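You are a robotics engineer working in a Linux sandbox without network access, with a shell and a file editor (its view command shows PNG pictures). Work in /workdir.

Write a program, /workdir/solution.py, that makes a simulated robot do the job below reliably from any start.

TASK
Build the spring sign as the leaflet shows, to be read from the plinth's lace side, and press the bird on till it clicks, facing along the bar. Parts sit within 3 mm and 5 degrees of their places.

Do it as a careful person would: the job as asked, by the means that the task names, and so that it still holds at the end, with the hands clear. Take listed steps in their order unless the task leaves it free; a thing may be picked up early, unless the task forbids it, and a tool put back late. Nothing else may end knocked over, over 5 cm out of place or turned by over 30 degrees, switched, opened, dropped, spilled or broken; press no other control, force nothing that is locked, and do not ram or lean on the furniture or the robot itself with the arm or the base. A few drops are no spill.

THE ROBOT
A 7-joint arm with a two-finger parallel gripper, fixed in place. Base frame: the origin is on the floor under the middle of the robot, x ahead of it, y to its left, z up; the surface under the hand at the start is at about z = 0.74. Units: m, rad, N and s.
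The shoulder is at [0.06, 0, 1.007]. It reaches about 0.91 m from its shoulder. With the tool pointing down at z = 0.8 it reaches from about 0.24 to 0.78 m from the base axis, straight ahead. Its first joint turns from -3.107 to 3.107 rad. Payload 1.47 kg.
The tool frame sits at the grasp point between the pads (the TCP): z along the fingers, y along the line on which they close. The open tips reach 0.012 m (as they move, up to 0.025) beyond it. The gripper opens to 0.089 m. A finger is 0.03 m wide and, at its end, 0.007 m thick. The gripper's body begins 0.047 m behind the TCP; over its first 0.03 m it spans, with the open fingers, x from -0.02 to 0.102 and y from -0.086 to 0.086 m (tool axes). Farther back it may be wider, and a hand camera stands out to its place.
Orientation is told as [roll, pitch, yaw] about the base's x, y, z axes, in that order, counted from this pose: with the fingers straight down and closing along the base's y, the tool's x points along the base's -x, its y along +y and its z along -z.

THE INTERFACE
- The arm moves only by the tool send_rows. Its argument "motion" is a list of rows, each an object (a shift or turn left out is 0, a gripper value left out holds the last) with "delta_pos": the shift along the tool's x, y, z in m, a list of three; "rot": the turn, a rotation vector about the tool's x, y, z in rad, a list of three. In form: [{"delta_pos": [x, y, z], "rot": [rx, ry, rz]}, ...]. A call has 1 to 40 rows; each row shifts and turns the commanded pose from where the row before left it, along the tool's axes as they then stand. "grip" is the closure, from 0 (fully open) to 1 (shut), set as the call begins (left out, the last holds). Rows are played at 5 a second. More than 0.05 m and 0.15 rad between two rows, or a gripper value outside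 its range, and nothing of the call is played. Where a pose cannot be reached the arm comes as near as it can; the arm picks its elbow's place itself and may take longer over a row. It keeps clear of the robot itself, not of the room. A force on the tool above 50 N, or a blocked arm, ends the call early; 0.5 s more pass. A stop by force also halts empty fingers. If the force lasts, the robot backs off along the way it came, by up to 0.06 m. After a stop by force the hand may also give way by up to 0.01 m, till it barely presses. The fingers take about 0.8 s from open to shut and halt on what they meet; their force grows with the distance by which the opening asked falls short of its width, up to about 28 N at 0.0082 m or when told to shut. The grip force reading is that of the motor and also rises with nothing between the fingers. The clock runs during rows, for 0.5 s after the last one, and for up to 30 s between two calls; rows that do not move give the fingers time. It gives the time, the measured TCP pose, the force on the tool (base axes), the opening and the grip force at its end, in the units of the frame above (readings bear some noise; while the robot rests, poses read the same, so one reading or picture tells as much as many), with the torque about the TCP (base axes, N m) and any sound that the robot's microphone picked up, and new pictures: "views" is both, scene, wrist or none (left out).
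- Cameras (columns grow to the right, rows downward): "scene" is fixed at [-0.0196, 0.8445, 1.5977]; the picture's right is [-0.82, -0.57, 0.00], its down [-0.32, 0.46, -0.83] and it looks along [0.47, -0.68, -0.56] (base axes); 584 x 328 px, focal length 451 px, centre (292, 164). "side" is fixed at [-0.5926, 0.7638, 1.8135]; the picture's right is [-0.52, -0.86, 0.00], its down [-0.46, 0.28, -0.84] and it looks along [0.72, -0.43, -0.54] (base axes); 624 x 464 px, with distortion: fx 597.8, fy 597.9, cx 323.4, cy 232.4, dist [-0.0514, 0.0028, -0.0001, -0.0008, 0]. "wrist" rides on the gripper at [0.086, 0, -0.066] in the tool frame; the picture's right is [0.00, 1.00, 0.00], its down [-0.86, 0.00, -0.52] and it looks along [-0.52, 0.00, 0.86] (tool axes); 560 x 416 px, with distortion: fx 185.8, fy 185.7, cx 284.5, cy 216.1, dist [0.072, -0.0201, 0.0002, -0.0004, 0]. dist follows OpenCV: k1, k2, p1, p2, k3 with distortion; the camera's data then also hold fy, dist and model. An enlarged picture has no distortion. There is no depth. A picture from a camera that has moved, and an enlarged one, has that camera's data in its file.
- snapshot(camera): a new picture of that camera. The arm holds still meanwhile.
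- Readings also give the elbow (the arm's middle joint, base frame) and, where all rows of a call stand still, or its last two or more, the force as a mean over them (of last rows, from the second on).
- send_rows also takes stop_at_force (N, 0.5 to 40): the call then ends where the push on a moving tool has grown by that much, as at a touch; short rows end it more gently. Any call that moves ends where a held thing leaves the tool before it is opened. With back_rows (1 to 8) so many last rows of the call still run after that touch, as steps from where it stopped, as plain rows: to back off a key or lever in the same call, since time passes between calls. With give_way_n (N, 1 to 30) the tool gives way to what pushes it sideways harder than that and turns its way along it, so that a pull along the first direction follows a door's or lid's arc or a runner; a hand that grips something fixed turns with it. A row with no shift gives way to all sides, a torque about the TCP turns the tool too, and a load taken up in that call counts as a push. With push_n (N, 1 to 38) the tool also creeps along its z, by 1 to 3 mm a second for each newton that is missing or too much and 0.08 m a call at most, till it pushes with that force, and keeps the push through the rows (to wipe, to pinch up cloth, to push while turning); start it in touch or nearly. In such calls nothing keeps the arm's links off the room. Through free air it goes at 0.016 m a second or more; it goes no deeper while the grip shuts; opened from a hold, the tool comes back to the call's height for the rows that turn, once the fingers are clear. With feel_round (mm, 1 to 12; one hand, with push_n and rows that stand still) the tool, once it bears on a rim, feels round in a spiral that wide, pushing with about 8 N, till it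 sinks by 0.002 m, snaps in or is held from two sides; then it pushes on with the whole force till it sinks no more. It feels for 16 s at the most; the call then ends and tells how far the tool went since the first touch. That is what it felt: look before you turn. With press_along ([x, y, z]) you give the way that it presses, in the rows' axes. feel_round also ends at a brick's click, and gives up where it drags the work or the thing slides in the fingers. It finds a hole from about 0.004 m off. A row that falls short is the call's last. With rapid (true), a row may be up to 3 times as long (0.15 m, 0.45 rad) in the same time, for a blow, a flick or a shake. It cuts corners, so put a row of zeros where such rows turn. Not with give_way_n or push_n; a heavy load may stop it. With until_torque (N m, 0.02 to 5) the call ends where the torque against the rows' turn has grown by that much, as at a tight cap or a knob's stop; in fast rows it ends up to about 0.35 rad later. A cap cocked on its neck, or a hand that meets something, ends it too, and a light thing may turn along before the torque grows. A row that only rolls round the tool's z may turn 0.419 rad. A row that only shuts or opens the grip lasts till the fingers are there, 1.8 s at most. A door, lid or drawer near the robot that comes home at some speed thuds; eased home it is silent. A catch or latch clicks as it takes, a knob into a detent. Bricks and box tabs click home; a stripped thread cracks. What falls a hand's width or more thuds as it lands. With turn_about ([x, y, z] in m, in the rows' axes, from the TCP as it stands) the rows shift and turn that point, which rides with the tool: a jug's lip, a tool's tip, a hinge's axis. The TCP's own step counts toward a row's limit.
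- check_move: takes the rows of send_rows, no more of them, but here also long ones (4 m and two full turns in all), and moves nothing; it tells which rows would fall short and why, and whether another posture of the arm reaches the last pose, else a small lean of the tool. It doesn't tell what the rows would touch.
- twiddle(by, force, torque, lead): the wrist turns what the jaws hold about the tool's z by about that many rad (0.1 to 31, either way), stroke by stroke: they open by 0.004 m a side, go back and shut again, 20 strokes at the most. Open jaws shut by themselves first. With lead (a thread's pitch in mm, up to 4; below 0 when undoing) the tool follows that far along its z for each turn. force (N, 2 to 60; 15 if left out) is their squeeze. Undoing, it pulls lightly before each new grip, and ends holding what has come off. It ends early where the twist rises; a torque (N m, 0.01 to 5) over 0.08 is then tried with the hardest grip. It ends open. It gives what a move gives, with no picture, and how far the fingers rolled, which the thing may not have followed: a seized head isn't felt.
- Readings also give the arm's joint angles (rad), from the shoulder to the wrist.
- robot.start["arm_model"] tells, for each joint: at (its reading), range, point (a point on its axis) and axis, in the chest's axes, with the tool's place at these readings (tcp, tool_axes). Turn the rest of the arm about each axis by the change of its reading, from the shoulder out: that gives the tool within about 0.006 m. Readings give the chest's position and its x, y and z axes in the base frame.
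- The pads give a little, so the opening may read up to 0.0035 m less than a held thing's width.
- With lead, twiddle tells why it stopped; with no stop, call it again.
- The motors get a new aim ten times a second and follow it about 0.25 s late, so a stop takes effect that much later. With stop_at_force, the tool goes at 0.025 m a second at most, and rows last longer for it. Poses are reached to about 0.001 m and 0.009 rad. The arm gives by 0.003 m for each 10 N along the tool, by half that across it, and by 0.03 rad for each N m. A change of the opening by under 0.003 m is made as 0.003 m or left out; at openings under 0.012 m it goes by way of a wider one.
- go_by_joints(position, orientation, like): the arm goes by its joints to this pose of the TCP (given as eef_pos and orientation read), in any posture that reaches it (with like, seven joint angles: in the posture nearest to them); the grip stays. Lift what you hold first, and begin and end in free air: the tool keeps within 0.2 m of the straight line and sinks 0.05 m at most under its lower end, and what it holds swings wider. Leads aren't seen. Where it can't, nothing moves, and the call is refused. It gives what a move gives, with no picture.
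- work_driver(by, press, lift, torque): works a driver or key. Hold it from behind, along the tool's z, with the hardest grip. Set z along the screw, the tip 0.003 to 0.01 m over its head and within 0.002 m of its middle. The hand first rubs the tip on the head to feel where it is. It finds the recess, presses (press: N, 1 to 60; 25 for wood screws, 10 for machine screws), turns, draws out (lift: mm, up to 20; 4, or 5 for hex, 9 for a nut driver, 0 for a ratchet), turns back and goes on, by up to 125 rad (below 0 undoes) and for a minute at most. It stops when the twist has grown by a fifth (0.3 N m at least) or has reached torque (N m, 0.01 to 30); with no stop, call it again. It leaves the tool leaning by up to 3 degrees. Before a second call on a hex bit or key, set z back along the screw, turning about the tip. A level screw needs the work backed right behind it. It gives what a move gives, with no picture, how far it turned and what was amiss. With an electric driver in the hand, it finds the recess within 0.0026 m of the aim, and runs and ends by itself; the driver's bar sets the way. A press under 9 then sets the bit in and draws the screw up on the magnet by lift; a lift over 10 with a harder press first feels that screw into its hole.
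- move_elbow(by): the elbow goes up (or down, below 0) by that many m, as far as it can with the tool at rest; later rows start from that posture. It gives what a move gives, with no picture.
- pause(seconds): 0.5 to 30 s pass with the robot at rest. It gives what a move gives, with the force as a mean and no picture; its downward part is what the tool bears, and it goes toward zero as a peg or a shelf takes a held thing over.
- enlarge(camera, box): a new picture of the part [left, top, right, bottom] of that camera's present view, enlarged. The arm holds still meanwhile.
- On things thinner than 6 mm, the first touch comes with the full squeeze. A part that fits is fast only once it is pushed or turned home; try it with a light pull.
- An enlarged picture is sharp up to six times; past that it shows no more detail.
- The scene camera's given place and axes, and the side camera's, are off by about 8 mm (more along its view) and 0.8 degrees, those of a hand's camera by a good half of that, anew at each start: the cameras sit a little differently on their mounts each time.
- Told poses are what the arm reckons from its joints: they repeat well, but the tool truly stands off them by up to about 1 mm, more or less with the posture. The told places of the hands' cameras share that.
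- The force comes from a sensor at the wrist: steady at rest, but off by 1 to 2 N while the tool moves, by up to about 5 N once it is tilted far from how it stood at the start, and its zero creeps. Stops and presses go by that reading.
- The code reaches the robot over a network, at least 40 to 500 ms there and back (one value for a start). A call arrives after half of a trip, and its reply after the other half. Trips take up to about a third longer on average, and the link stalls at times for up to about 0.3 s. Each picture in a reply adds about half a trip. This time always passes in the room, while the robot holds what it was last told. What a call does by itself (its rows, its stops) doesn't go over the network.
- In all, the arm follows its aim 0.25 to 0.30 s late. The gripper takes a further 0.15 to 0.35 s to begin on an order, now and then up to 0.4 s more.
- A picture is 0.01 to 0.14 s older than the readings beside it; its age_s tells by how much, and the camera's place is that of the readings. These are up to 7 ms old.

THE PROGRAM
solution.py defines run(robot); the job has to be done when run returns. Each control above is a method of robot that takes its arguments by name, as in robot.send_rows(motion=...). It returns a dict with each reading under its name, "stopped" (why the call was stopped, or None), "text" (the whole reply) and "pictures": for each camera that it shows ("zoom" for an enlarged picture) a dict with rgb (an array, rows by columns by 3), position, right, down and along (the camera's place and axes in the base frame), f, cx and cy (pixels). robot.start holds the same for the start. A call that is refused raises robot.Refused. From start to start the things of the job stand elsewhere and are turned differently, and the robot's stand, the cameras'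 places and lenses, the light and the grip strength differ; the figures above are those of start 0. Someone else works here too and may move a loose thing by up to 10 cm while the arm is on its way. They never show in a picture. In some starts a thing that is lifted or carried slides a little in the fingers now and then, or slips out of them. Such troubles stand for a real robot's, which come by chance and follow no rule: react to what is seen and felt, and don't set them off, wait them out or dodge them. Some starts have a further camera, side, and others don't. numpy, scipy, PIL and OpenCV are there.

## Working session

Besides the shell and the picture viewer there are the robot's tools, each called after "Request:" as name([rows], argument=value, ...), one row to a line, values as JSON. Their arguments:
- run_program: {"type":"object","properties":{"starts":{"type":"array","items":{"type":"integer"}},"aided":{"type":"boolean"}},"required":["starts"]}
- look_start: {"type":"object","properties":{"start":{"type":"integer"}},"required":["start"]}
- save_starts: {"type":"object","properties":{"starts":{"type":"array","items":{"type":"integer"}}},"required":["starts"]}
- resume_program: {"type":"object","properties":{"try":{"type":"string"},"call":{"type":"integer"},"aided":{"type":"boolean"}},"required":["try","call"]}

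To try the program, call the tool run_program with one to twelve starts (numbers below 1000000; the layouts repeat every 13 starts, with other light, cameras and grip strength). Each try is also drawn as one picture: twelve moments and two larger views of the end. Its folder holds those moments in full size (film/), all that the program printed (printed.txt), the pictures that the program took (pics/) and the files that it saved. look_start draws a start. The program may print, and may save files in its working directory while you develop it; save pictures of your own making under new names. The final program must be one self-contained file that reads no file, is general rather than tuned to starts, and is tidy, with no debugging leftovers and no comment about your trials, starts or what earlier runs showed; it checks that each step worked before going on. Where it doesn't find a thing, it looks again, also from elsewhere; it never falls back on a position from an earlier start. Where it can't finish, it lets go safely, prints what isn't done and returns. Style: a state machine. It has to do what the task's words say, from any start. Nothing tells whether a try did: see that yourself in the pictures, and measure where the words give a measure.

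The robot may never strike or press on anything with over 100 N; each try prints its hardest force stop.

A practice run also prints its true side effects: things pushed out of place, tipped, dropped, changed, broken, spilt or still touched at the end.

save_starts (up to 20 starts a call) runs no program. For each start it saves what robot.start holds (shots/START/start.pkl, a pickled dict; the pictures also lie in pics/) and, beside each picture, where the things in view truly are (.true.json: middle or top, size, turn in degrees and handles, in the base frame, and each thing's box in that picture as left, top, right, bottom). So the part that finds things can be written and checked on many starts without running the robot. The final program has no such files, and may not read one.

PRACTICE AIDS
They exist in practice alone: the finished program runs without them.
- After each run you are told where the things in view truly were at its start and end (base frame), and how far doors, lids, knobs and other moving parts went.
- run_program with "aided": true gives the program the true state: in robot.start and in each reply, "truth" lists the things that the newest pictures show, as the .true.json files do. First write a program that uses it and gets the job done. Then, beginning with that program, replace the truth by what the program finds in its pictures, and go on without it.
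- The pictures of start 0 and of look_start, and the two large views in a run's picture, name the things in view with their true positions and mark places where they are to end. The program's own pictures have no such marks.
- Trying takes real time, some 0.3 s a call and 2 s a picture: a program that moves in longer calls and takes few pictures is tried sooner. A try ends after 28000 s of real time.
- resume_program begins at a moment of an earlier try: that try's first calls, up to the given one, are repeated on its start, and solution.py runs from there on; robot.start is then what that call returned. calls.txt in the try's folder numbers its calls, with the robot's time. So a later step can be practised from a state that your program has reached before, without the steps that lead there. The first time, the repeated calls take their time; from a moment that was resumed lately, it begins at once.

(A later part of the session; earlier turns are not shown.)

```bash
cd /workdir && cat dev/a_geom.py dev/b_solid.py dev/c_cat.py
```

```text
"""Builds the spring sign: letters, posts, bar and bird, guided by the wrist camera.

Every thing is known by its shape.  The camera's mount is measured on the plinth,
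each part is found afresh just before it is taken, and it is measured again in the
fingers over its place.  Parts that lie, or stand too far off, are first set down
nearer and upright.  SignBuilder, at the end of the file, is the state machine.
"""
from contextlib import suppress
from enum import Enum
from functools import cached_property, lru_cache
from itertools import product

import cv2
import numpy as np
from scipy.spatial.transform import Rotation

MM = 0.001
DEG = np.pi / 180
X_AXIS, Y_AXIS, UP = np.eye(3)


# ---------------------------------------------------------------- geometry

def unit(v):
    v = np.asarray(v, float)
    return v / (np.linalg.norm(v, axis=-1, keepdims=True) + 1e-12)


def rot(v):
    return cv2.Rodrigues(np.array(v, float))[0]


def rotvec(R):
    return Rotation.from_matrix(R).as_rotvec()


def wrap(a):
    return (a + np.pi) % (2 * np.pi) - np.pi


def frame(p=(0, 0, 0), R=None):
    T = np.eye(4)
    T[:3, 3] = p
    if R is not None:
        T[:3, :3] = R
    return T


def flat_frame(x, y, z, yaw):
    return frame((x, y, z), rot((0, 0, yaw)))


def turned(x=0.0, y=0.0, z=0.0):
    return frame(R=rot((x, y, z)))


def nudge(six):
    """The frame of a small shift and turn."""
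    return frame(six[:3], rot(six[3:6]))


def inv(T):
    return frame(-T[:3, :3].T @ T[:3, 3], T[:3, :3].T)


def apply(T, X):
    return np.asarray(X) @ T[:3, :3].T + T[:3, 3]


def shifted(T, d):
    return frame(T[:3, 3] + d, T[:3, :3])


def raised(T, height):
    return shifted(T, height * UP)


def yaw_of(T):
    return np.arctan2(T[1, 0], T[0, 0])


def lean_of(T):
    return np.arccos(np.clip(T[2, 2], -1, 1))


def apart(A, B):
    """Distance and angle between two frames."""
    return np.linalg.norm(A[:3, 3] - B[:3, 3]), np.linalg.norm(rotvec(A[:3, :3].T @ B[:3, :3]))


def blend(A, B, s):
    w = rotvec(A[:3, :3].T @ B[:3, :3])
    return frame(A[:3, 3] + s * (B[:3, 3] - A[:3, 3]), A[:3, :3] @ rot(s * w))


# ---------------------------------------------------------------- shapes

def rectangle(x0, x1, y0, y1):
    return np.array([[x0, y0], [x1, y0], [x1, y1], [x0, y1]], float)


def arc(x, y, rx, ry, first, last, n=40):
    a = np.linspace(first, last, n) * DEG
    return np.c_[x + rx * np.cos(a), y + ry * np.sin(a)]


def circle(x, y, radius, n=24):
    return arc(x, y, radius, radius, 0, 360, n + 1)[:-1]


def stroke(x, y, rx, ry, first, last):
    """A letter's curved stroke, 12 mm wide."""
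    return np.vstack([arc(x, y, rx + 6, ry + 6, first, last), arc(x, y, rx - 6, ry - 6, last, first)])


def mirrored(half):
    return np.vstack([half, np.multiply(half, (-1, 1))[::-1]])


def merged(polygons, floor):
    """Outline and holes of several polygons together (mm), cut off below the floor."""
    scale, offset = 20, np.array([50, 0])
    sheet = np.zeros((100 * scale, 100 * scale), np.uint8)
    for polygon in polygons:
        cv2.fillPoly(sheet, [np.int32(np.round((polygon + offset) * scale))], 1)
    sheet[:floor * scale] = 0
    loops = sorted(cv2.findContours(sheet, cv2.RETR_LIST, cv2.CHAIN_APPROX_NONE)[0], key=len, reverse=True)
    return [cv2.approxPolyDP(loop, 3, True)[:, 0] / scale - offset for loop in loops if len(loop) > 5 * scale]


def in_loops(P, A, B):
    """Which 2-D points lie inside the outline made of the segments A to B."""
    y = P[:, 1:2]
    x = A[:, 0] + (y - A[:, 1]) * (B[:, 0] - A[:, 0]) / (B[:, 1] - A[:, 1] + 1e-15)
    return (((A[:, 1] > y) != (B[:, 1] > y)) & (P[:, :1] < x)).sum(1) % 2 == 1


class Prism:
    """An outline with holes (mm), drawn out from lo to hi along the z of its axes."""

    def __init__(self, loops, lo, hi, colour=None, axes=np.eye(4), edges=("top", "side", "bottom")):
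        self.colour, self.axes, self.edges = colour, axes, edges
        self.lo, self.hi = lo * MM, hi * MM
        self.loops = []
        for i, loop in enumerate(loops):
            loop = np.reshape(loop, (-1, 2)) * MM
            area = cv2.contourArea(loop.astype(np.float32), True)
            self.loops.append(loop if (area > 0) == (i == 0) else loop[::-1])
        self.A = np.vstack(self.loops)
        self.B = np.vstack([np.roll(loop, -1, 0) for loop in self.loops])
        self.splits = np.cumsum([len(loop) for loop in self.loops])[:-1]
        normals = unit((self.B - self.A)[:, ::-1] * (1, -1))
        before = np.vstack([np.roll(n, 1, 0) for n in np.split(normals, self.splits)])
        self.normals, self.normals_before = normals @ axes[:3, :2].T, before @ axes[:3, :2].T
        self.walls = np.stack([self.lifted(self.A, self.lo), self.lifted(self.B, self.lo),
                               self.lifted(self.B, self.hi), self.lifted(self.A, self.hi)], 1)
        low, high = np.r_[self.A.min(0), self.lo], np.r_[self.A.max(0), self.hi]
        self.box, self.half = axes @ frame((low + high) / 2), (high - low) / 2

    def lifted(self, P, z):
        return apply(self.axes, np.c_[P, np.full(len(P), z)])

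    def edge_list(self):
        """Rows of (start, end, normal on one side, normal on the other) for each edge."""
        a, b, c, d = self.walls.transpose(1, 0, 2)
        cap = np.tile(self.axes[:3, 2], (len(a), 1))
        kinds = {"top": (d, c, self.normals, cap), "bottom": (a, b, self.normals, -cap),
                 "side": (a, d, self.normals, self.normals_before)}
        return [row for kind in self.edges for row in np.stack(kinds[kind], 1)]

    def hides(self, X, eye):
        """Which of the points the prism hides from the eye."""
        back = inv(self.axes)
        P, eye = apply(back, X), apply(back, eye)
        D = eye - P + 1e-12
        E = self.B - self.A
        wx, wy = self.A[:, 0] - P[:, :1], self.A[:, 1] - P[:, 1:2]
        det = D[:, :1] * E[:, 1] - D[:, 1:2] * E[:, 0] + 1e-18
        t = (wx * E[:, 1] - wy * E[:, 0]) / det
        s = (wx * D[:, 1:2] - wy * D[:, :1]) / det
        z = P[:, 2:] + t * D[:, 2:]
        hit = ((t > 0) & (t < 1) & (s >= 0) & (s <= 1) & (z > self.lo) & (z < self.hi)).any(1)
        t = (np.where(D[:, 2] > 0, self.hi, self.lo) - P[:, 2]) / D[:, 2]
        return hit | ((t > 0) & (t < 1) & in_loops(P[:, :2] + t[:, None] * D[:, :2], self.A, self.B))


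def block(x0, x1, y0, y1, z0, z1, colour=None, **more):
    return Prism([rectangle(x0, x1, y0, y1)], z0, z1, colour, **more)


def plate(polygons, floor, thickness, colour):
    """An upright cut-out figure, drawn in the part's x and z."""
    return Prism(merged(polygons, floor), -thickness / 2, thickness / 2, colour, turned(x=90 * DEG))


class Shape:
    """A rigid thing made of prisms."""

    def __init__(self, prisms, spacing=1.5):
        self.prisms, self.spacing = prisms, spacing * MM
        self.corners = np.vstack([p.walls[:, k] for p in prisms for k in (0, 3)])
        self.lo, self.hi = self.corners.min(0), self.corners.max(0)
        self.middle = (self.lo + self.hi) / 2
        self.radius = np.linalg.norm(self.corners - self.middle, axis=1).max()
        self.boxes = np.array([p.box for p in prisms])
        self.halves = np.array([p.half for p in prisms])

    def box_corners(self, margin=0.0):
        return np.array(list(product(*zip(self.lo - margin, self.hi + margin))))

    @cached_property
    def hull(self):
        """The same thing with its holes filled."""
        return Shape([Prism([p.loops[0] / MM], p.lo / MM, p.hi / MM, p.colour, p.axes) for p in self.prisms])

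    @cached_property
    def edges(self):
        """Points strung along the edges, with their tangents and the normals on either side."""
        rows = []
        for prism in self.prisms:
            for a, b, n1, n2 in prism.edge_list():
                n = max(1, round(np.linalg.norm(b - a) / self.spacing))
                rows += [(a + (b - a) * (i + 0.5) / n, unit(b - a), n1, n2) for i in range(n)]
        return np.transpose(rows, (1, 0, 2))

    def hides(self, X, eye):
        hit = np.zeros(len(X), bool)
        D = eye - X
        s = np.clip(((self.middle - X) * D).sum(1) / (D * D).sum(1), 0, 1)
        near = np.linalg.norm(X + s[:, None] * D - self.middle, axis=1) < self.radius
        if near.any():
            for prism in self.prisms:
                hit[near] |= prism.hides(X[near], eye)
        return hit

    def edges_seen(self, eye):
        """The edge points that show from the eye, their tangents, and which of them are outline."""
        X, tangent, n1, n2 = self.edges
        f1, f2 = ((eye - X) * n1).sum(1) > 0, ((eye - X) * n2).sum(1) > 0
        i = np.flatnonzero((f1 != f2) | (f1 & ((n1 * n2).sum(1) < 0.8)))
        i = i[~self.hides(X[i] + 0.15 * MM * (n1[i] + n2[i]), eye)]
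        return X[i], tangent[i], f1[i] != f2[i]


# ---------------------------------------------------------------- the kit (mm)
# A part's frame lies at the middle of its foot, x in the reading direction, z up.

SLOT_X = [(i - 2.5) * 48 * MM for i in range(6)]
HOLE_X = [-157 * MM, 157 * MM]
PLINTH_TOP = 32 * MM
SLOT_DEPTH = 16 * MM
HOLE_DEPTH = 16 * MM
POST_LENGTH = 120 * MM
BAR_HEIGHT = 36 * MM
BAR_HOLE_DEPTH = 14 * MM
PEG_HEIGHT = 9 * MM

PLINTH = Shape([Prism([rectangle(-175, 175, -33, 33)]
                      + [rectangle(x / MM - 22.5, x / MM + 22.5, -10.5, 10.5) for x in SLOT_X]
                      + [circle(x / MM, 0, 6.4) for x in HOLE_X], 0, 32, edges=("top",))], 2)
PLINTH_AND_POSTS = Shape(PLINTH.prisms + [Prism([circle(x / MM, 0, 6, 32)], 32, 135) for x in HOLE_X], 2)
HOLDER = Shape([block(-45, 45, -22, 22, 0, 24, "brown")])
HOLDER_SEATS = [frame((x * MM, 0, 6 * MM)) for x in (-25, 25)]
POST_TOP = Shape([Prism([circle(0, 0, 5)], 119.8, 120, edges=("top",))])
POST = Shape([Prism([circle(0, 0, 6, 32)], 1, 119, "white"), Prism([circle(0, 0, 5)], 0, 0.2, edges=("bottom",)),
              *POST_TOP.prisms])
PEG = Shape([Prism([circle(0, 0, 3)], 36.2, 43, "wood"), Prism([circle(0, 0, 2)], 44.8, 45, "wood", edges=("top",))])
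BAR = Shape([block(-172, 172, -11, 11, 0, 35.5, "white"), *PEG.prisms], 2)
LEAFLET = Shape([block(-210, 210, 0, 4, 0, 320, "white", axes=turned(x=-35 * DEG))], 6)
BIRD = Shape([plate([arc(0, 23, 17, 12, 0, 360), circle(13, 36, 8.5),
                     np.array([(-11.4, 32), (-28, 39.5), (-25, 27.5), (-16.7, 22.5)])], 12, 12, "orange"),
              plate([np.array([(20.5, 33), (27, 36), (20.5, 39)])], 12, 6, "yellow"),
              Prism([circle(0, 0, 11, 32)], 0, 12, "wood")], 1)


def letter(*figures):
    return Shape([plate(polygons, 20, thickness, colour) for colour, thickness, polygons in figures]
                 + [block(-22, 22, -10, 10, 0, 20, "wood")])


STEM = rectangle(-21, -9, 20, 83.5)
BOWL = [STEM, rectangle(-21, 0, 71.5, 83.5), rectangle(-21, 0, 41.5, 53.5), stroke(0, 62.5, 15, 15, -90, 90)]
LETTERS = {
    "S": letter(("pink", 12, [stroke(0, 64, 15, 13.5, 17, 270), stroke(0, 37, 15, 13.5, 90, -163)])),
    "P": letter(("yellow", 12, BOWL)),
    "R": letter(("teal", 12, BOWL + [np.array([(-5, 44), (7.7, 20), (20.8, 20), (8, 44)])])),
    "tulip": letter(("red", 12.9, [mirrored([*arc(0, 69.5, 14, 14, -90, 0), (15, 83), (7, 76.5), (0, 85.7)])]),
                    ("green", 12, [mirrored([(6.3, 20), (13.2, 26.5), (19, 36.2), (19.6, 50.1), (11, 43.5),
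                                             (4, 34), (4, 58)])])),
    "N": letter(("purple", 12, [STEM, rectangle(9, 21, 20, 83.5),
                                np.array([(-21, 83.5), (-9.3, 83.5), (20.6, 20), (8.8, 20)])])),
    "G": letter(("blue", 12, [stroke(0, 62.5, 15, 15, 14, 180), rectangle(-21, -9, 38.5, 62.5),
                              stroke(0, 38.5, 15, 15, 180, 360), rectangle(9, 21, 38.5, 52.5),
                              rectangle(0.6, 21, 40.5, 52.5)])),
}


# ---------------------------------------------------------------- the hand (tool frame, mm)

FULL_OPENING = 88.7 * MM


def tip_of(opening):
    """How far the finger tips reach beyond the TCP."""
    return np.sqrt((55 * MM) ** 2 - (opening / 2 - 9 * MM) ** 2) - 29.7 * MM


@lru_cache(None)
def hand_of_width(w):
    tip, half = tip_of(w * MM) / MM, w / 2
    finger = [(16, half, half + 7, tip - 41, tip), (9, half, half + 13.5, tip - 41, tip - 8),
              (15, half + 1, half + 18, tip - 62, tip - 40), (6.5, half + 1, half + 33, tip - 70, tip - 48),
              (6.5, half + 1, 50 + 0.41 * w, -95, -38 - 0.22 * w)]
    fingers = [block(-x, x, s * y0, s * y1, z0, z1) for x, y0, y1, z0, z1 in finger for s in (-1, 1)]
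    body = [block(-22, 22, -51, 51, -70, -47), block(-30, 30, -51, 51, -95, -70),
            block(-38, 38, -51, 51, -125, -95), block(-57, -33, -17, 17, -128, -82),
            block(70, 110, -14, 14, -104, -62), block(30, 90, -14, 14, -135, -95),
            block(-46, 46, -52, 52, -290, -122)]
    return Shape(fingers + body), Shape(fingers + body[:1])


def hand_shape(opening):
    return hand_of_width(round(opening / MM))[0]


def hand_in_view(opening):
    return hand_of_width(round(opening / MM))[1]
```

```bash
cd /workdir && cat dev/d_view.py dev/e_find.py
```

```text
# ---------------------------------------------------------------- pictures

# Hue from, hue to (degrees) and least saturation of each colour, after white balance.
COLOURS = {"pink": (315, 352, 0.22), "yellow": (39, 62, 0.52), "teal": (162, 198, 0.35),
           "purple": (248, 295, 0.25), "blue": (210, 238, 0.42), "red": (352, 12, 0.45),
           "green": (80, 150, 0.28), "orange": (8, 33, 0.55), "brown": (16, 31, 0.42)}


class Camera:
    """The wrist camera: where it sits on the tool, its lens and its colour cast."""

    def __init__(self, picture, tool):
        axes = Rotation.from_matrix(np.array([picture[k] for k in ("right", "down", "along")]).T).as_matrix()
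        self.mount = inv(tool) @ frame(picture["position"], axes)
        self.size = np.array(picture["rgb"].shape[1::-1])
        self.K = np.array([[picture["f"], 0, picture["cx"]], [0, picture.get("fy", picture["f"]), picture["cy"]],
                           [0, 0, 1]], float)
        self.dist = np.array(picture.get("dist", np.zeros(5)), float)
        self.gains = np.ones(3, np.float32)

    def pixels(self, tool, X):
        """Where the points show in the plain picture."""
        Y = apply(inv(tool @ self.mount), X)
        Y = np.clip(Y / np.maximum(Y[:, 2:], MM), -1.7, 1.7) * (1, 1, 0) + UP
        return cv2.projectPoints(Y, np.zeros(3), np.zeros(3), self.K, self.dist)[0][:, 0]

    def balance(self, rgb):
        """Take the colour cast from the greyish pixels of a picture."""
        pixels = cv2.blur(rgb, (5, 5)).reshape(-1, 3).astype(np.float32)
        pixels = pixels[(pixels.min(1) > 40) & (pixels.max(1) < 240)]
        tint = pixels / pixels.mean(1, keepdims=True)
        cast = np.ones(3)
        for spread in (0.25, 0.12, 0.06):
            cast = np.median(tint[np.abs(tint - cast).max(1) < spread], 0)
        self.gains = (1 / cast).astype(np.float32)


class View:
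    """An enlarged wrist picture, with the tool's pose and opening at the time."""

    def __init__(self, picture, tool, opening, camera):
        self.raw, self.tool, self.opening, self.camera = picture["rgb"], tool, opening, camera
        self.hand = hand_in_view(opening)
        self.f, self.centre = picture["f"], np.array([picture["cx"], picture["cy"]]) - 0.5
        self.size = np.array(self.raw.shape[1::-1])
        self.masks = {}

    @property
    def pose(self):
        return self.tool @ self.camera.mount

    @cached_property
    def rgb(self):
        return cv2.GaussianBlur(self.raw.astype(np.float32) * self.camera.gains, (0, 0), 0.7)

    @cached_property
    def hsv(self):
        return cv2.cvtColor(self.rgb, cv2.COLOR_RGB2HSV).transpose(2, 0, 1)

    @cached_property
    def clear_of_hand(self):
        return cv2.dilate(self.outline(self.hand.prisms, self.tool), np.ones((3, 3))) == 0

    def mask(self, colour):
        """The pixels of that colour."""
        if colour not in self.masks:
            hue, saturation, value = self.hsv
            if colour == "white":
                ground = np.percentile(value[self.clear_of_hand], 25)
                found = (saturation < 0.18) & (value > min(1.6 * ground, 200))
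            else:
                first, last, least = COLOURS[colour]
                found = ((hue - first) % 360 <= (last - first) % 360) & (saturation > least) & (value > 30)
            self.masks[colour] = found & self.clear_of_hand
        return self.masks[colour]

    def flatten(self, Y):
        return Y[..., :2] / np.maximum(Y[..., 2:], 5 * MM) * self.f + self.centre

    def project(self, X):
        return self.flatten(apply(inv(self.pose), X))

    def on_level(self, U, z):
        """Where the rays through the pixels meet the level z."""
        pose, U = self.pose, np.atleast_2d(U)
        rays = np.c_[(U - self.centre) / self.f, np.ones(len(U))] @ pose[:3, :3].T
        return pose[:3, 3] + rays * (z - pose[2, 3]) / np.minimum(rays[:, 2:], -0.01)

    def pixel_size(self, point):
        return max(apply(inv(self.pose), point)[2], 5 * MM) / self.f

    def within(self, U, margin=0):
        return ((U >= margin) & (U <= self.size - 1 - margin)).all(-1)

    def sample(self, image, U):
        U = np.float32(U).reshape(len(U), -1, 2)
        return cv2.remap(image, U[..., 0], U[..., 1], cv2.INTER_LINEAR, borderMode=cv2.BORDER_REPLICATE)

    def hidden(self, X, others):
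        """Which points the hand or the other things (shape and pose) hide."""
        eye, hit = self.pose[:3, 3], np.zeros(len(X), bool)
        for shape, pose in [(self.hand, self.tool), *others]:
            back = inv(pose)
            hit |= shape.hides(apply(back, X), apply(back, eye))
        return hit

    def covered(self, bodies):
        """The pixels that the things (shape and pose) cover."""
        sheet = np.zeros(self.size[::-1], np.uint8)
        for shape, pose in bodies:
            sheet |= self.outline(shape.hull.prisms, pose)
        return cv2.dilate(sheet, np.ones((3, 3))) > 0

    def outline(self, prisms, pose):
        """The pixels that the prisms cover at that pose."""
        sheet = np.zeros(self.size[::-1], np.uint8)
        T = inv(self.pose) @ pose
        eye = inv(T)[:3, 3]
        for prism in prisms:
            walls = np.int32(self.flatten(apply(T, prism.walls)).clip(-9000, 9000) * 8)
            cap = 3 if (eye - prism.box[:3, 3]) @ prism.axes[:3, 2] > 0 else 0
            cv2.fillPoly(sheet, np.split(walls[:, cap].copy(), prism.splits), 1, shift=3)
            for wall in walls[((eye - prism.walls[:, 0]) * prism.normals).sum(1) > 0]:
                cv2.fillConvexPoly(sheet, wall, 1, shift=3)
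        return sheet


# ---------------------------------------------------------------- fitting a shape to the edges in pictures

ON_TABLE = np.array([10 * MM, 10 * MM, 0.05 * MM, 0.001, 0.001, 0.2])
SLID = np.array([0.15 * MM, 0.2 * MM, 4 * MM, 0.002, 0.002, 0.002])
HANGING = np.array([0.15 * MM, 0.2 * MM, 4 * MM, 0.005, 0.05, 0.005])
SHOVED = np.array([3 * MM, 0.2 * MM, 4 * MM, 0.005, 0.05, 0.005])
MOUNT_DOUBT = np.array([8 * MM] * 3 + [0.015] * 3)
POSTURE_DOUBT = np.array([0.2 * MM] * 3 + [0.0006] * 3)


def match_edges(view, shape, pose, reach, others):
    """For the shape's visible edge points, the nearest strong edge of the picture across them."""
    X, tangent, outline = shape.edges_seen(apply(inv(pose), view.pose[:3, 3]))
    U = view.project(apply(pose, X))
    along = view.project(apply(pose, X + 0.1 * MM * tangent)) - U
    pixel = view.pixel_size(apply(pose, shape.middle))
    keep = view.within(U, 4) & (np.linalg.norm(along, axis=1) > 0.01 * MM / pixel)
    keep[keep] = ~view.hidden(apply(pose, X[keep]), others)
    X, U, along, outline = X[keep], U[keep], unit(along[keep]), outline[keep]
    across = along[:, ::-1] * (1, -1)
    if not len(X):
        return X, U, across, outline, np.zeros(0)
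    width = max(reach / pixel, 2.0)
    s = np.arange(-np.ceil(width) - 1, np.ceil(width) + 1.1, 0.5)
    line = U[:, None] + s[:, None] * across[:, None]
    profile = sum(view.sample(view.rgb, line + k * along[:, None]) for k in (-1.5, 0, 1.5)) / 3
    step = np.linalg.norm(profile[:, 2:] - profile[:, :-2], axis=2)
    peaks = step[:, 1:-1] * (step[:, 1:-1] >= step[:, 2:]) * (step[:, 1:-1] > step[:, :-2])
    i, j = np.arange(len(U)), (np.sqrt(peaks) * np.exp(-0.5 * (s[2:-2] / width) ** 2)).argmax(1)
    a, b, c = step[i, j], step[i, j + 1], step[i, j + 2]
    offset = s[j + 2] + 0.25 * np.clip((a - c) / (a - 2 * b + c - 1e-9), -1, 1)
    return X, U + offset[:, None] * across, across, outline, np.clip((peaks[i, j] - 3) / 9, 0, 1)


def fit(shape, pose, views, doubt, reaches=(3, 2, 1, 0.6), others=(), pivot=None, mount_doubt=None, matches=None):
    """Move the shape onto the pictures' edges.  Gives its pose, and the share of its edges that were met.

    doubt is how far it may move along and about the pivot's axes (else the base's, at its middle);
    reaches (mm) is how far each round searches.  With mount_doubt the camera's mount is corrected as well.
    Edges that are matched already serve for the first round.
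    """
    camera, mount = views[0].camera, views[0].camera.mount
    pivot = frame(apply(pose, shape.middle)) if pivot is None else pivot
    local = inv(pivot) @ pose
    spread = np.r_[doubt, np.full(6, 1e-9) if mount_doubt is None else mount_doubt,
                   np.tile(POSTURE_DOUBT * (1 if len(views) > 1 else 1e-6), len(views))]
    x, size = np.zeros(len(spread)), np.repeat([1, shape.radius / 2], 3)
    free = (doubt * size > 0.2 * (doubt * size).max()) / size
    for later, reach in enumerate(reaches):
        if later or matches is None:
            matches = [match_edges(view, shape, pose, reach * MM, others) for view in views]
        for _ in range(4):
            H, b = np.diag(spread ** -2.0), x / spread ** 2
            met, sought = np.eye(6), np.eye(6)
            for k, (view, (X, U, across, outline, strength)) in enumerate(zip(views, matches)):
                if len(X) < 8:
                    continue
                eye = view.pose @ nudge(x[12 + 6 * k:18 + 6 * k])
                W = apply(pose, X)
                Y = apply(inv(eye), W)
                pixel = Y[:, 2] / view.f
                miss = ((view.flatten(Y) - U) * across).sum(1) * pixel
                g = np.c_[across, -(across * Y[:, :2]).sum(1) / Y[:, 2]]
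                gp = g @ eye[:3, :3].T @ pivot[:3, :3]
                J = np.zeros((len(X), len(x)))
                J[:, :6] = np.c_[gp, np.cross(apply(inv(pivot), W) - x[:3], gp)]
                J[:, 6:12] = J[:, 12 + 6 * k:18 + 6 * k] = -np.c_[g, np.cross(Y, g)]
                scale = np.maximum(reach * MM / 3, 0.5 * pixel)
                weight = strength * np.where(outline, 1, 0.5) / (1 + (miss / scale) ** 2)
                weight /= (0.1 * MM + 0.3 * pixel) ** 2 * max(1, len(X) / 100)
                H += J.T @ (J * weight[:, None])
                b += J.T @ (miss * weight)
                good = np.minimum(2 * strength, 1) * (np.abs(miss) < np.maximum(0.5 * MM, pixel))
                pull = J[:, :6] * free * np.where(outline, 1, 0.55)[:, None]
                met += pull.T @ (pull * good[:, None])
                sought += pull.T @ pull
            x -= np.linalg.solve(H, b)
            pose = pivot @ nudge(x[:6]) @ local
            camera.mount = mount if mount_doubt is None else mount @ nudge(x[6:12])
    worst = np.linalg.eigvals(np.linalg.solve(sought, met)).real.min()
    return pose, (worst + (np.trace(met) - 6) / max(np.trace(sought) - 6, 15)) / 2 * (np.trace(sought) > 11)


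def fit_from(shape, poses, views, doubt, enough=0.93, **more):
    """The best fit out of several first guesses."""
    best = None, -1.0
    for pose in poses:
        trial = fit(shape, pose, views, doubt, **more)
        if trial[1] > best[1] + 0.01:
            best = trial
        if best[1] > enough:
            break
    return best


# ---------------------------------------------------------------- finding things

class Thing:
    """Something on the table: its shape, the ways it can rest, and where it was last seen."""

    def __init__(self, name, shape, colours, rests=(np.eye(4),), likenesses=(np.eye(4),), heart=None):
        self.name, self.shape, self.rests = name, shape, rests
        self.likenesses = likenesses    # turns that leave it looking the same
        self.painted = {c: [p for p in shape.prisms if p.colour == c] for c in colours}
        painted = [p.box[:3, 3] for prisms in self.painted.values() for p in prisms]
        self.heart = np.mean(painted or [shape.middle], 0) if heart is None else np.array(heart)
        self.pose, self.fitted = None, False

    @property
    def body(self):
        return self.shape, self.pose

    def resting(self, rest, yaw, spot, level):
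        """Its pose at rest on the level, with its heart over the spot."""
        pose = turned(z=yaw) @ rest
        lowest = apply(pose, self.shape.corners)[:, 2].min()
        return shifted(pose, np.r_[spot[:2] - apply(pose, self.heart)[:2], level - lowest])


class Window(View):
    """A small square out of a view, round a point, with the pixels of some colours marked."""

    SIZE = 110

    def __init__(self, view, point, radius, colours, others):
        middle = view.project(point)
        stretch = np.sqrt(1 + ((middle - view.centre) ** 2).sum() / view.f ** 2)
        scale = self.SIZE / 2 * view.pixel_size(point) / (radius * stretch)
        corner = self.SIZE / 2 - scale * middle
        cx, cy = corner + scale * view.centre + 0.5
        blank = np.zeros((self.SIZE, self.SIZE, 3), np.uint8)
        super().__init__({"rgb": blank, "f": view.f * scale, "cx": cx, "cy": cy}, view.tool, view.opening, view.camera)

        def cut(mask):
            return cv2.warpAffine(np.float32(mask), np.c_[scale * np.eye(2), corner], (self.SIZE, self.SIZE)) > 0.5

        self.usable = cut(view.clear_of_hand)
        self.masks = {colour: cut(view.mask(colour)) for colour in colours}
        self.untaken = self.usable & ~self.covered(others)
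        self.trust = np.where(self.untaken, 1.0, 0.4) * self.usable
        self.ring = np.ones((2 * int(np.clip(7 * MM / self.pixel_size(point), 2, 7)) + 1,) * 2, np.uint8)


def likeness(thing, pose, windows):
    """How well the thing's outline at that pose matches the coloured pixels, from 0 to 1."""
    hit = miss = 0.0
    for window in windows:
        for colour, prisms in thing.painted.items():
            inside, mask = window.outline(prisms, pose), window.mask(colour)
            around = cv2.dilate(inside, window.ring) > inside
            hit += window.trust[(inside > 0) & mask].sum()
            miss += window.trust[(inside > 0) & ~mask].sum() + np.count_nonzero(around & mask & window.untaken)
    return hit / (hit + miss + 30)


def centred(thing, pose, windows):
    """The pose, shifted so that its outline's centre falls on that of the coloured pixels."""
    prisms, shifts = sum(thing.painted.values(), []), []
    for window in windows:
        inside = window.outline(prisms, pose)
        near = cv2.dilate(inside, window.ring, iterations=3) > 0
        mask = np.any([window.mask(colour) for colour in thing.painted], 0)
        a, b = (cv2.moments(np.uint8(m & window.untaken), True) for m in (inside > 0, mask & near))
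        if min(a["m00"], b["m00"]) > 20:
            ends = window.on_level([(m["m10"] / m["m00"], m["m01"] / m["m00"]) for m in (a, b)],
                                   apply(pose, thing.heart)[2])
            shifts.append(ends[1] - ends[0])
    return shifted(pose, np.median(shifts, 0)) if shifts else pose


def climb(thing, pose, windows, steps, moves):
    """Shift and turn the pose, in ever smaller steps, for as long as its likeness grows."""
    best = likeness(thing, pose, windows)
    for step in steps:
        for _ in range(12):
            before = best
            for move in moves:
                for sign in (1, -1):
                    pivot = frame(apply(pose, thing.heart))
                    trial = pivot @ nudge(sign * step * move) @ inv(pivot) @ pose
                    score = likeness(thing, trial, windows)
                    if score > best:
                        best, pose = score, trial
                        break
            if best == before:
                break
    return pose


class Table:
    """The table top: its level, and its outline as the largest grey patch of each view."""

    def __init__(self, views, level):
        self.level, points = level, []
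        for view in views:
            grey = (view.hsv[1] < 0.2) & ~view.mask("white") & view.clear_of_hand
            grey = cv2.morphologyEx(np.uint8(grey), cv2.MORPH_OPEN, np.ones((7, 7)))
            patches = cv2.findContours(grey, cv2.RETR_EXTERNAL, cv2.CHAIN_APPROX_SIMPLE)[0]
            points.append(view.on_level(max(patches, key=cv2.contourArea)[:, 0], level)[:, :2])
        self.outline = cv2.convexHull(np.float32(np.vstack(points) / MM))

    def margin(self, point):
        """How far inside the edge the point lies."""
        return cv2.pointPolygonTest(self.outline, (point[0] / MM, point[1] / MM), True) * MM


def seeds(thing, rest, views, others, table):
    """The likeliest points for the thing's heart, from the blobs of its colours."""
    height = apply(thing.resting(rest, 0, np.zeros(2), table.level), thing.heart)[2]
    least = 0.25 * min(np.prod(np.sort(2 * p.half)[:2]) for p in sum(thing.painted.values(), []))
    masks = [np.uint8(np.any([v.mask(c) for c in thing.painted], 0) & ~v.covered(others)) for v in views]
    points = []
    for view, mask in zip(views, masks):
        _, _, stats, centres = cv2.connectedComponentsWithStats(cv2.morphologyEx(mask, cv2.MORPH_CLOSE, np.ones((3, 3))))
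        for area, point in zip(stats[1:, 4], view.on_level(centres[1:], height)):
            sized = least < area * view.pixel_size(point) ** 2 < 8 * thing.shape.radius ** 2
            if sized and table.margin(point) > -20 * MM:
                points.append(point)

    def backing(point):
        total = 0.0
        for view, mask in zip(views, masks):
            (u, v), r = view.project(point), 0.3 * thing.shape.radius / view.pixel_size(point)
            patch = mask[max(int(v - r), 0):max(int(v + r) + 1, 0), max(int(u - r), 0):max(int(u + r) + 1, 0)]
            total += np.sqrt(patch.sum()) / (2 * r + 1) if view.within(np.array([u, v])) else 0.3
        return total

    chosen = []
    for point in sorted(points, key=backing, reverse=True):
        if all(np.linalg.norm(point - other) > 0.4 * thing.shape.radius for other in chosen):
            chosen.append(point)
    return chosen[:4]


def windows_at(thing, point, views, others):
    return [Window(view, point, 1.25 * thing.shape.radius + 12 * MM, thing.painted, others)
            for view in views if view.within(view.project(point), -0.6 * thing.shape.radius / view.pixel_size(point))]


def best_first(entries):
    return sorted(entries, key=lambda entry: -entry[0])


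def search(thing, views, others, table, guess=None):
    """The poses at rest that explain the pictures, as (score, pose), the best first.  The guess is tried too."""
    found = []
    for rest in thing.rests:
        spread = np.linalg.norm(apply(rest, thing.shape.corners - thing.heart)[:, :2], axis=1).max()
        count = max(24, int(2 * np.pi * spread / (18 * MM)))
        for seed in seeds(thing, rest, views, others, table):
            windows = windows_at(thing, seed, views, others)
            poses = [centred(thing, thing.resting(rest, 2 * np.pi * k / count, seed, table.level), windows)
                     for k in range(count)]
            scores = np.array([likeness(thing, pose, windows) for pose in poses])
            peaks = np.flatnonzero((scores >= np.roll(scores, 1)) & (scores >= np.roll(scores, -1)))
            found += [(scores[k], poses[k], spread, windows) for k in peaks
                      if table.margin(apply(poses[k], thing.shape.middle)) > -20 * MM]
    step = max(0.7 * MM, thing.shape.radius / 80)

    def judged(poses):
        pose, support = fit_from(thing.shape, poses, views, ON_TABLE, 0.75, others=others,
                                 reaches=step / MM * np.array([4, 3, 2, 1.2]))
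        return support * likeness(thing, pose, windows_at(thing, apply(pose, thing.heart), views, others)), pose

    starts = [climb(thing, pose, windows, step * np.array([4, 2, 1]), np.eye(6)[[0, 1, 5]] * [[1], [1], [1 / spread]])
              for _, pose, spread, windows in best_first(found)[:6]]
    ranked = best_first(judged([pose]) for pose in starts + [guess] * (guess is not None))
    if ranked and thing.shape is BAR:
        ranked[0] = judged([ranked[0][1] @ frame(s * MM * X_AXIS) for s in sorted(range(-96, 97, 8), key=abs)])
    return ranked


def fit_held(thing, held, views, others):
    """A held thing's pose, and its support.  The further it has moved in the fingers, the clearer that must show."""
    tool, pose = views[0].tool, views[0].tool @ held
    up = unit(tool[2, :3] * (1, 0, 1))
    pad = tool @ frame((tip_of(views[0].opening) - 15 * MM) * UP, np.c_[np.cross(Y_AXIS, up), Y_AXIS, up])
    swings = sorted(np.arange(-6, 7) * 3 * MM / max(thing.shape.radius, 40 * MM), key=abs)

    def better(best, margin, doubt, drops=(0,), swings=(0,), sides=(0,)):
        guesses = [pad @ nudge(np.array([side * MM, 0, -drop * MM, 0, swing, 0])) @ inv(pad) @ pose
                   for side, swing, drop in product(sides, swings, drops)]
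        trial = fit_from(thing.shape, guesses, views, doubt, reaches=(1.5, 1.2, 0.8, 0.6), pivot=pad, others=others)
        return trial if trial[1] > best[1] + margin else best

    best = better(better((pose, 0.0), 0, SLID), 0, HANGING)
    if best[1] < 0.92:
        best = better(best, 0.04, HANGING, (2, -2, *range(4, 19, 2)))
    if best[1] < 0.82:
        best = better(best, 0.08, HANGING, range(-3, 25, 3), swings)
    if best[1] < 0.78:
        best = better(best, 0.12, SHOVED, range(-3, 25, 3), swings, (4, -4))
    return best


def same_pose(thing, a, b, distance, angle):
    for turn in thing.likenesses:
        gap = apart(a @ frame(thing.heart), b @ turn @ frame(thing.heart))
        if gap[0] < distance and gap[1] < angle:
            return True
    return False


def find_plinth(views, level):
    """The plinth's score and pose, by matching its pattern of slots to each view laid flat."""
    cell, origin = 3 * MM, np.array([0.15, -0.7])
    grid = np.stack(np.meshgrid(np.arange(300), np.arange(467)), -1) * cell + origin
    points = np.c_[grid.reshape(-1, 2), np.full(grid.size // 2, level + PLINTH_TOP)]
    pattern = np.full((141, 141), 0.35, np.float32)
    for k, loop in enumerate(PLINTH.prisms[0].loops):
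        cv2.fillPoly(pattern, [np.int32((loop / cell + 70) * 8)], float(k == 0), shift=3)
    pattern, found = cv2.GaussianBlur(pattern[56:85, 8:133], (0, 0), 0.8), []
    for view in views:
        U = view.project(points).reshape(grid.shape)
        flat, matches = view.sample(np.log(view.rgb.mean(2) + 10), U), []
        flat[~view.within(U)] = np.median(flat)
        for yaw in range(-180, 0, 2):
            spin = cv2.getRotationMatrix2D((150, 233), yaw, 1) + [[0, 0, 100], [0, 0, 17]]
            spun = cv2.warpAffine(flat, spin, (500, 500), borderValue=float(np.median(flat[::9, ::9])))
            _, score, _, corner = cv2.minMaxLoc(cv2.matchTemplate(spun, pattern, cv2.TM_CCOEFF_NORMED))
            x, y = cv2.invertAffineTransform(spin) @ (corner[0] + 62, corner[1] + 14, 1) * cell + origin
            matches.append((score, flat_frame(x, y, level, yaw * DEG)))
        score, pose = best_first(matches)[0]
        pose, support = fit(PLINTH, pose, [view], ON_TABLE, (6, 4, 3, 2))
        found.append((score * support, pose))
    return best_first(found)[0]


def fit_mount(pose, views):
    """Correct the camera's mount till all views agree on the plinth.  Gives the plinth's pose and support."""
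    shifts = sorted(product(range(-30, 31, 10), range(-30, 31, 10), [0]), key=np.linalg.norm)
    guesses, matches = [shifted(pose, np.multiply(shift, MM)) for shift in shifts], []
    for view in views:
        own, support = fit_from(PLINTH, guesses, [view], MOUNT_DOUBT, 0.85, reaches=(6, 4, 2.5, 1.5, 1))
        matches.append([column[:None if support > 0.7 else 0] for column in match_edges(view, PLINTH, own, MM, ())])
    return fit(PLINTH, pose, views, ON_TABLE * (1, 1, 20, 1, 1, 1), (30, 3, 2, 1, 0.6),
               mount_doubt=MOUNT_DOUBT, matches=matches)


def lace_share(pose, views):
    """How much of the plinth's face at -y is lace, in the views that face it; None if none does."""
    X = apply(pose, np.array([(x, -33, z) for x in range(-165, 166, 3) for z in range(6, 28, 3)]) * MM)
    shares = []
    for view in views:
        U = view.project(X)
        if unit(apply(inv(pose), view.pose[:3, 3]))[1] < -0.3 and view.within(U).mean() > 0.7:
            hue, saturation, _ = view.sample(view.hsv.transpose(1, 2, 0), U[view.within(U)])[:, 0].T
            shares.append(np.mean((hue > 160) & (hue < 205) & (saturation > 0.15)))
    return max(shares, default=None)
```

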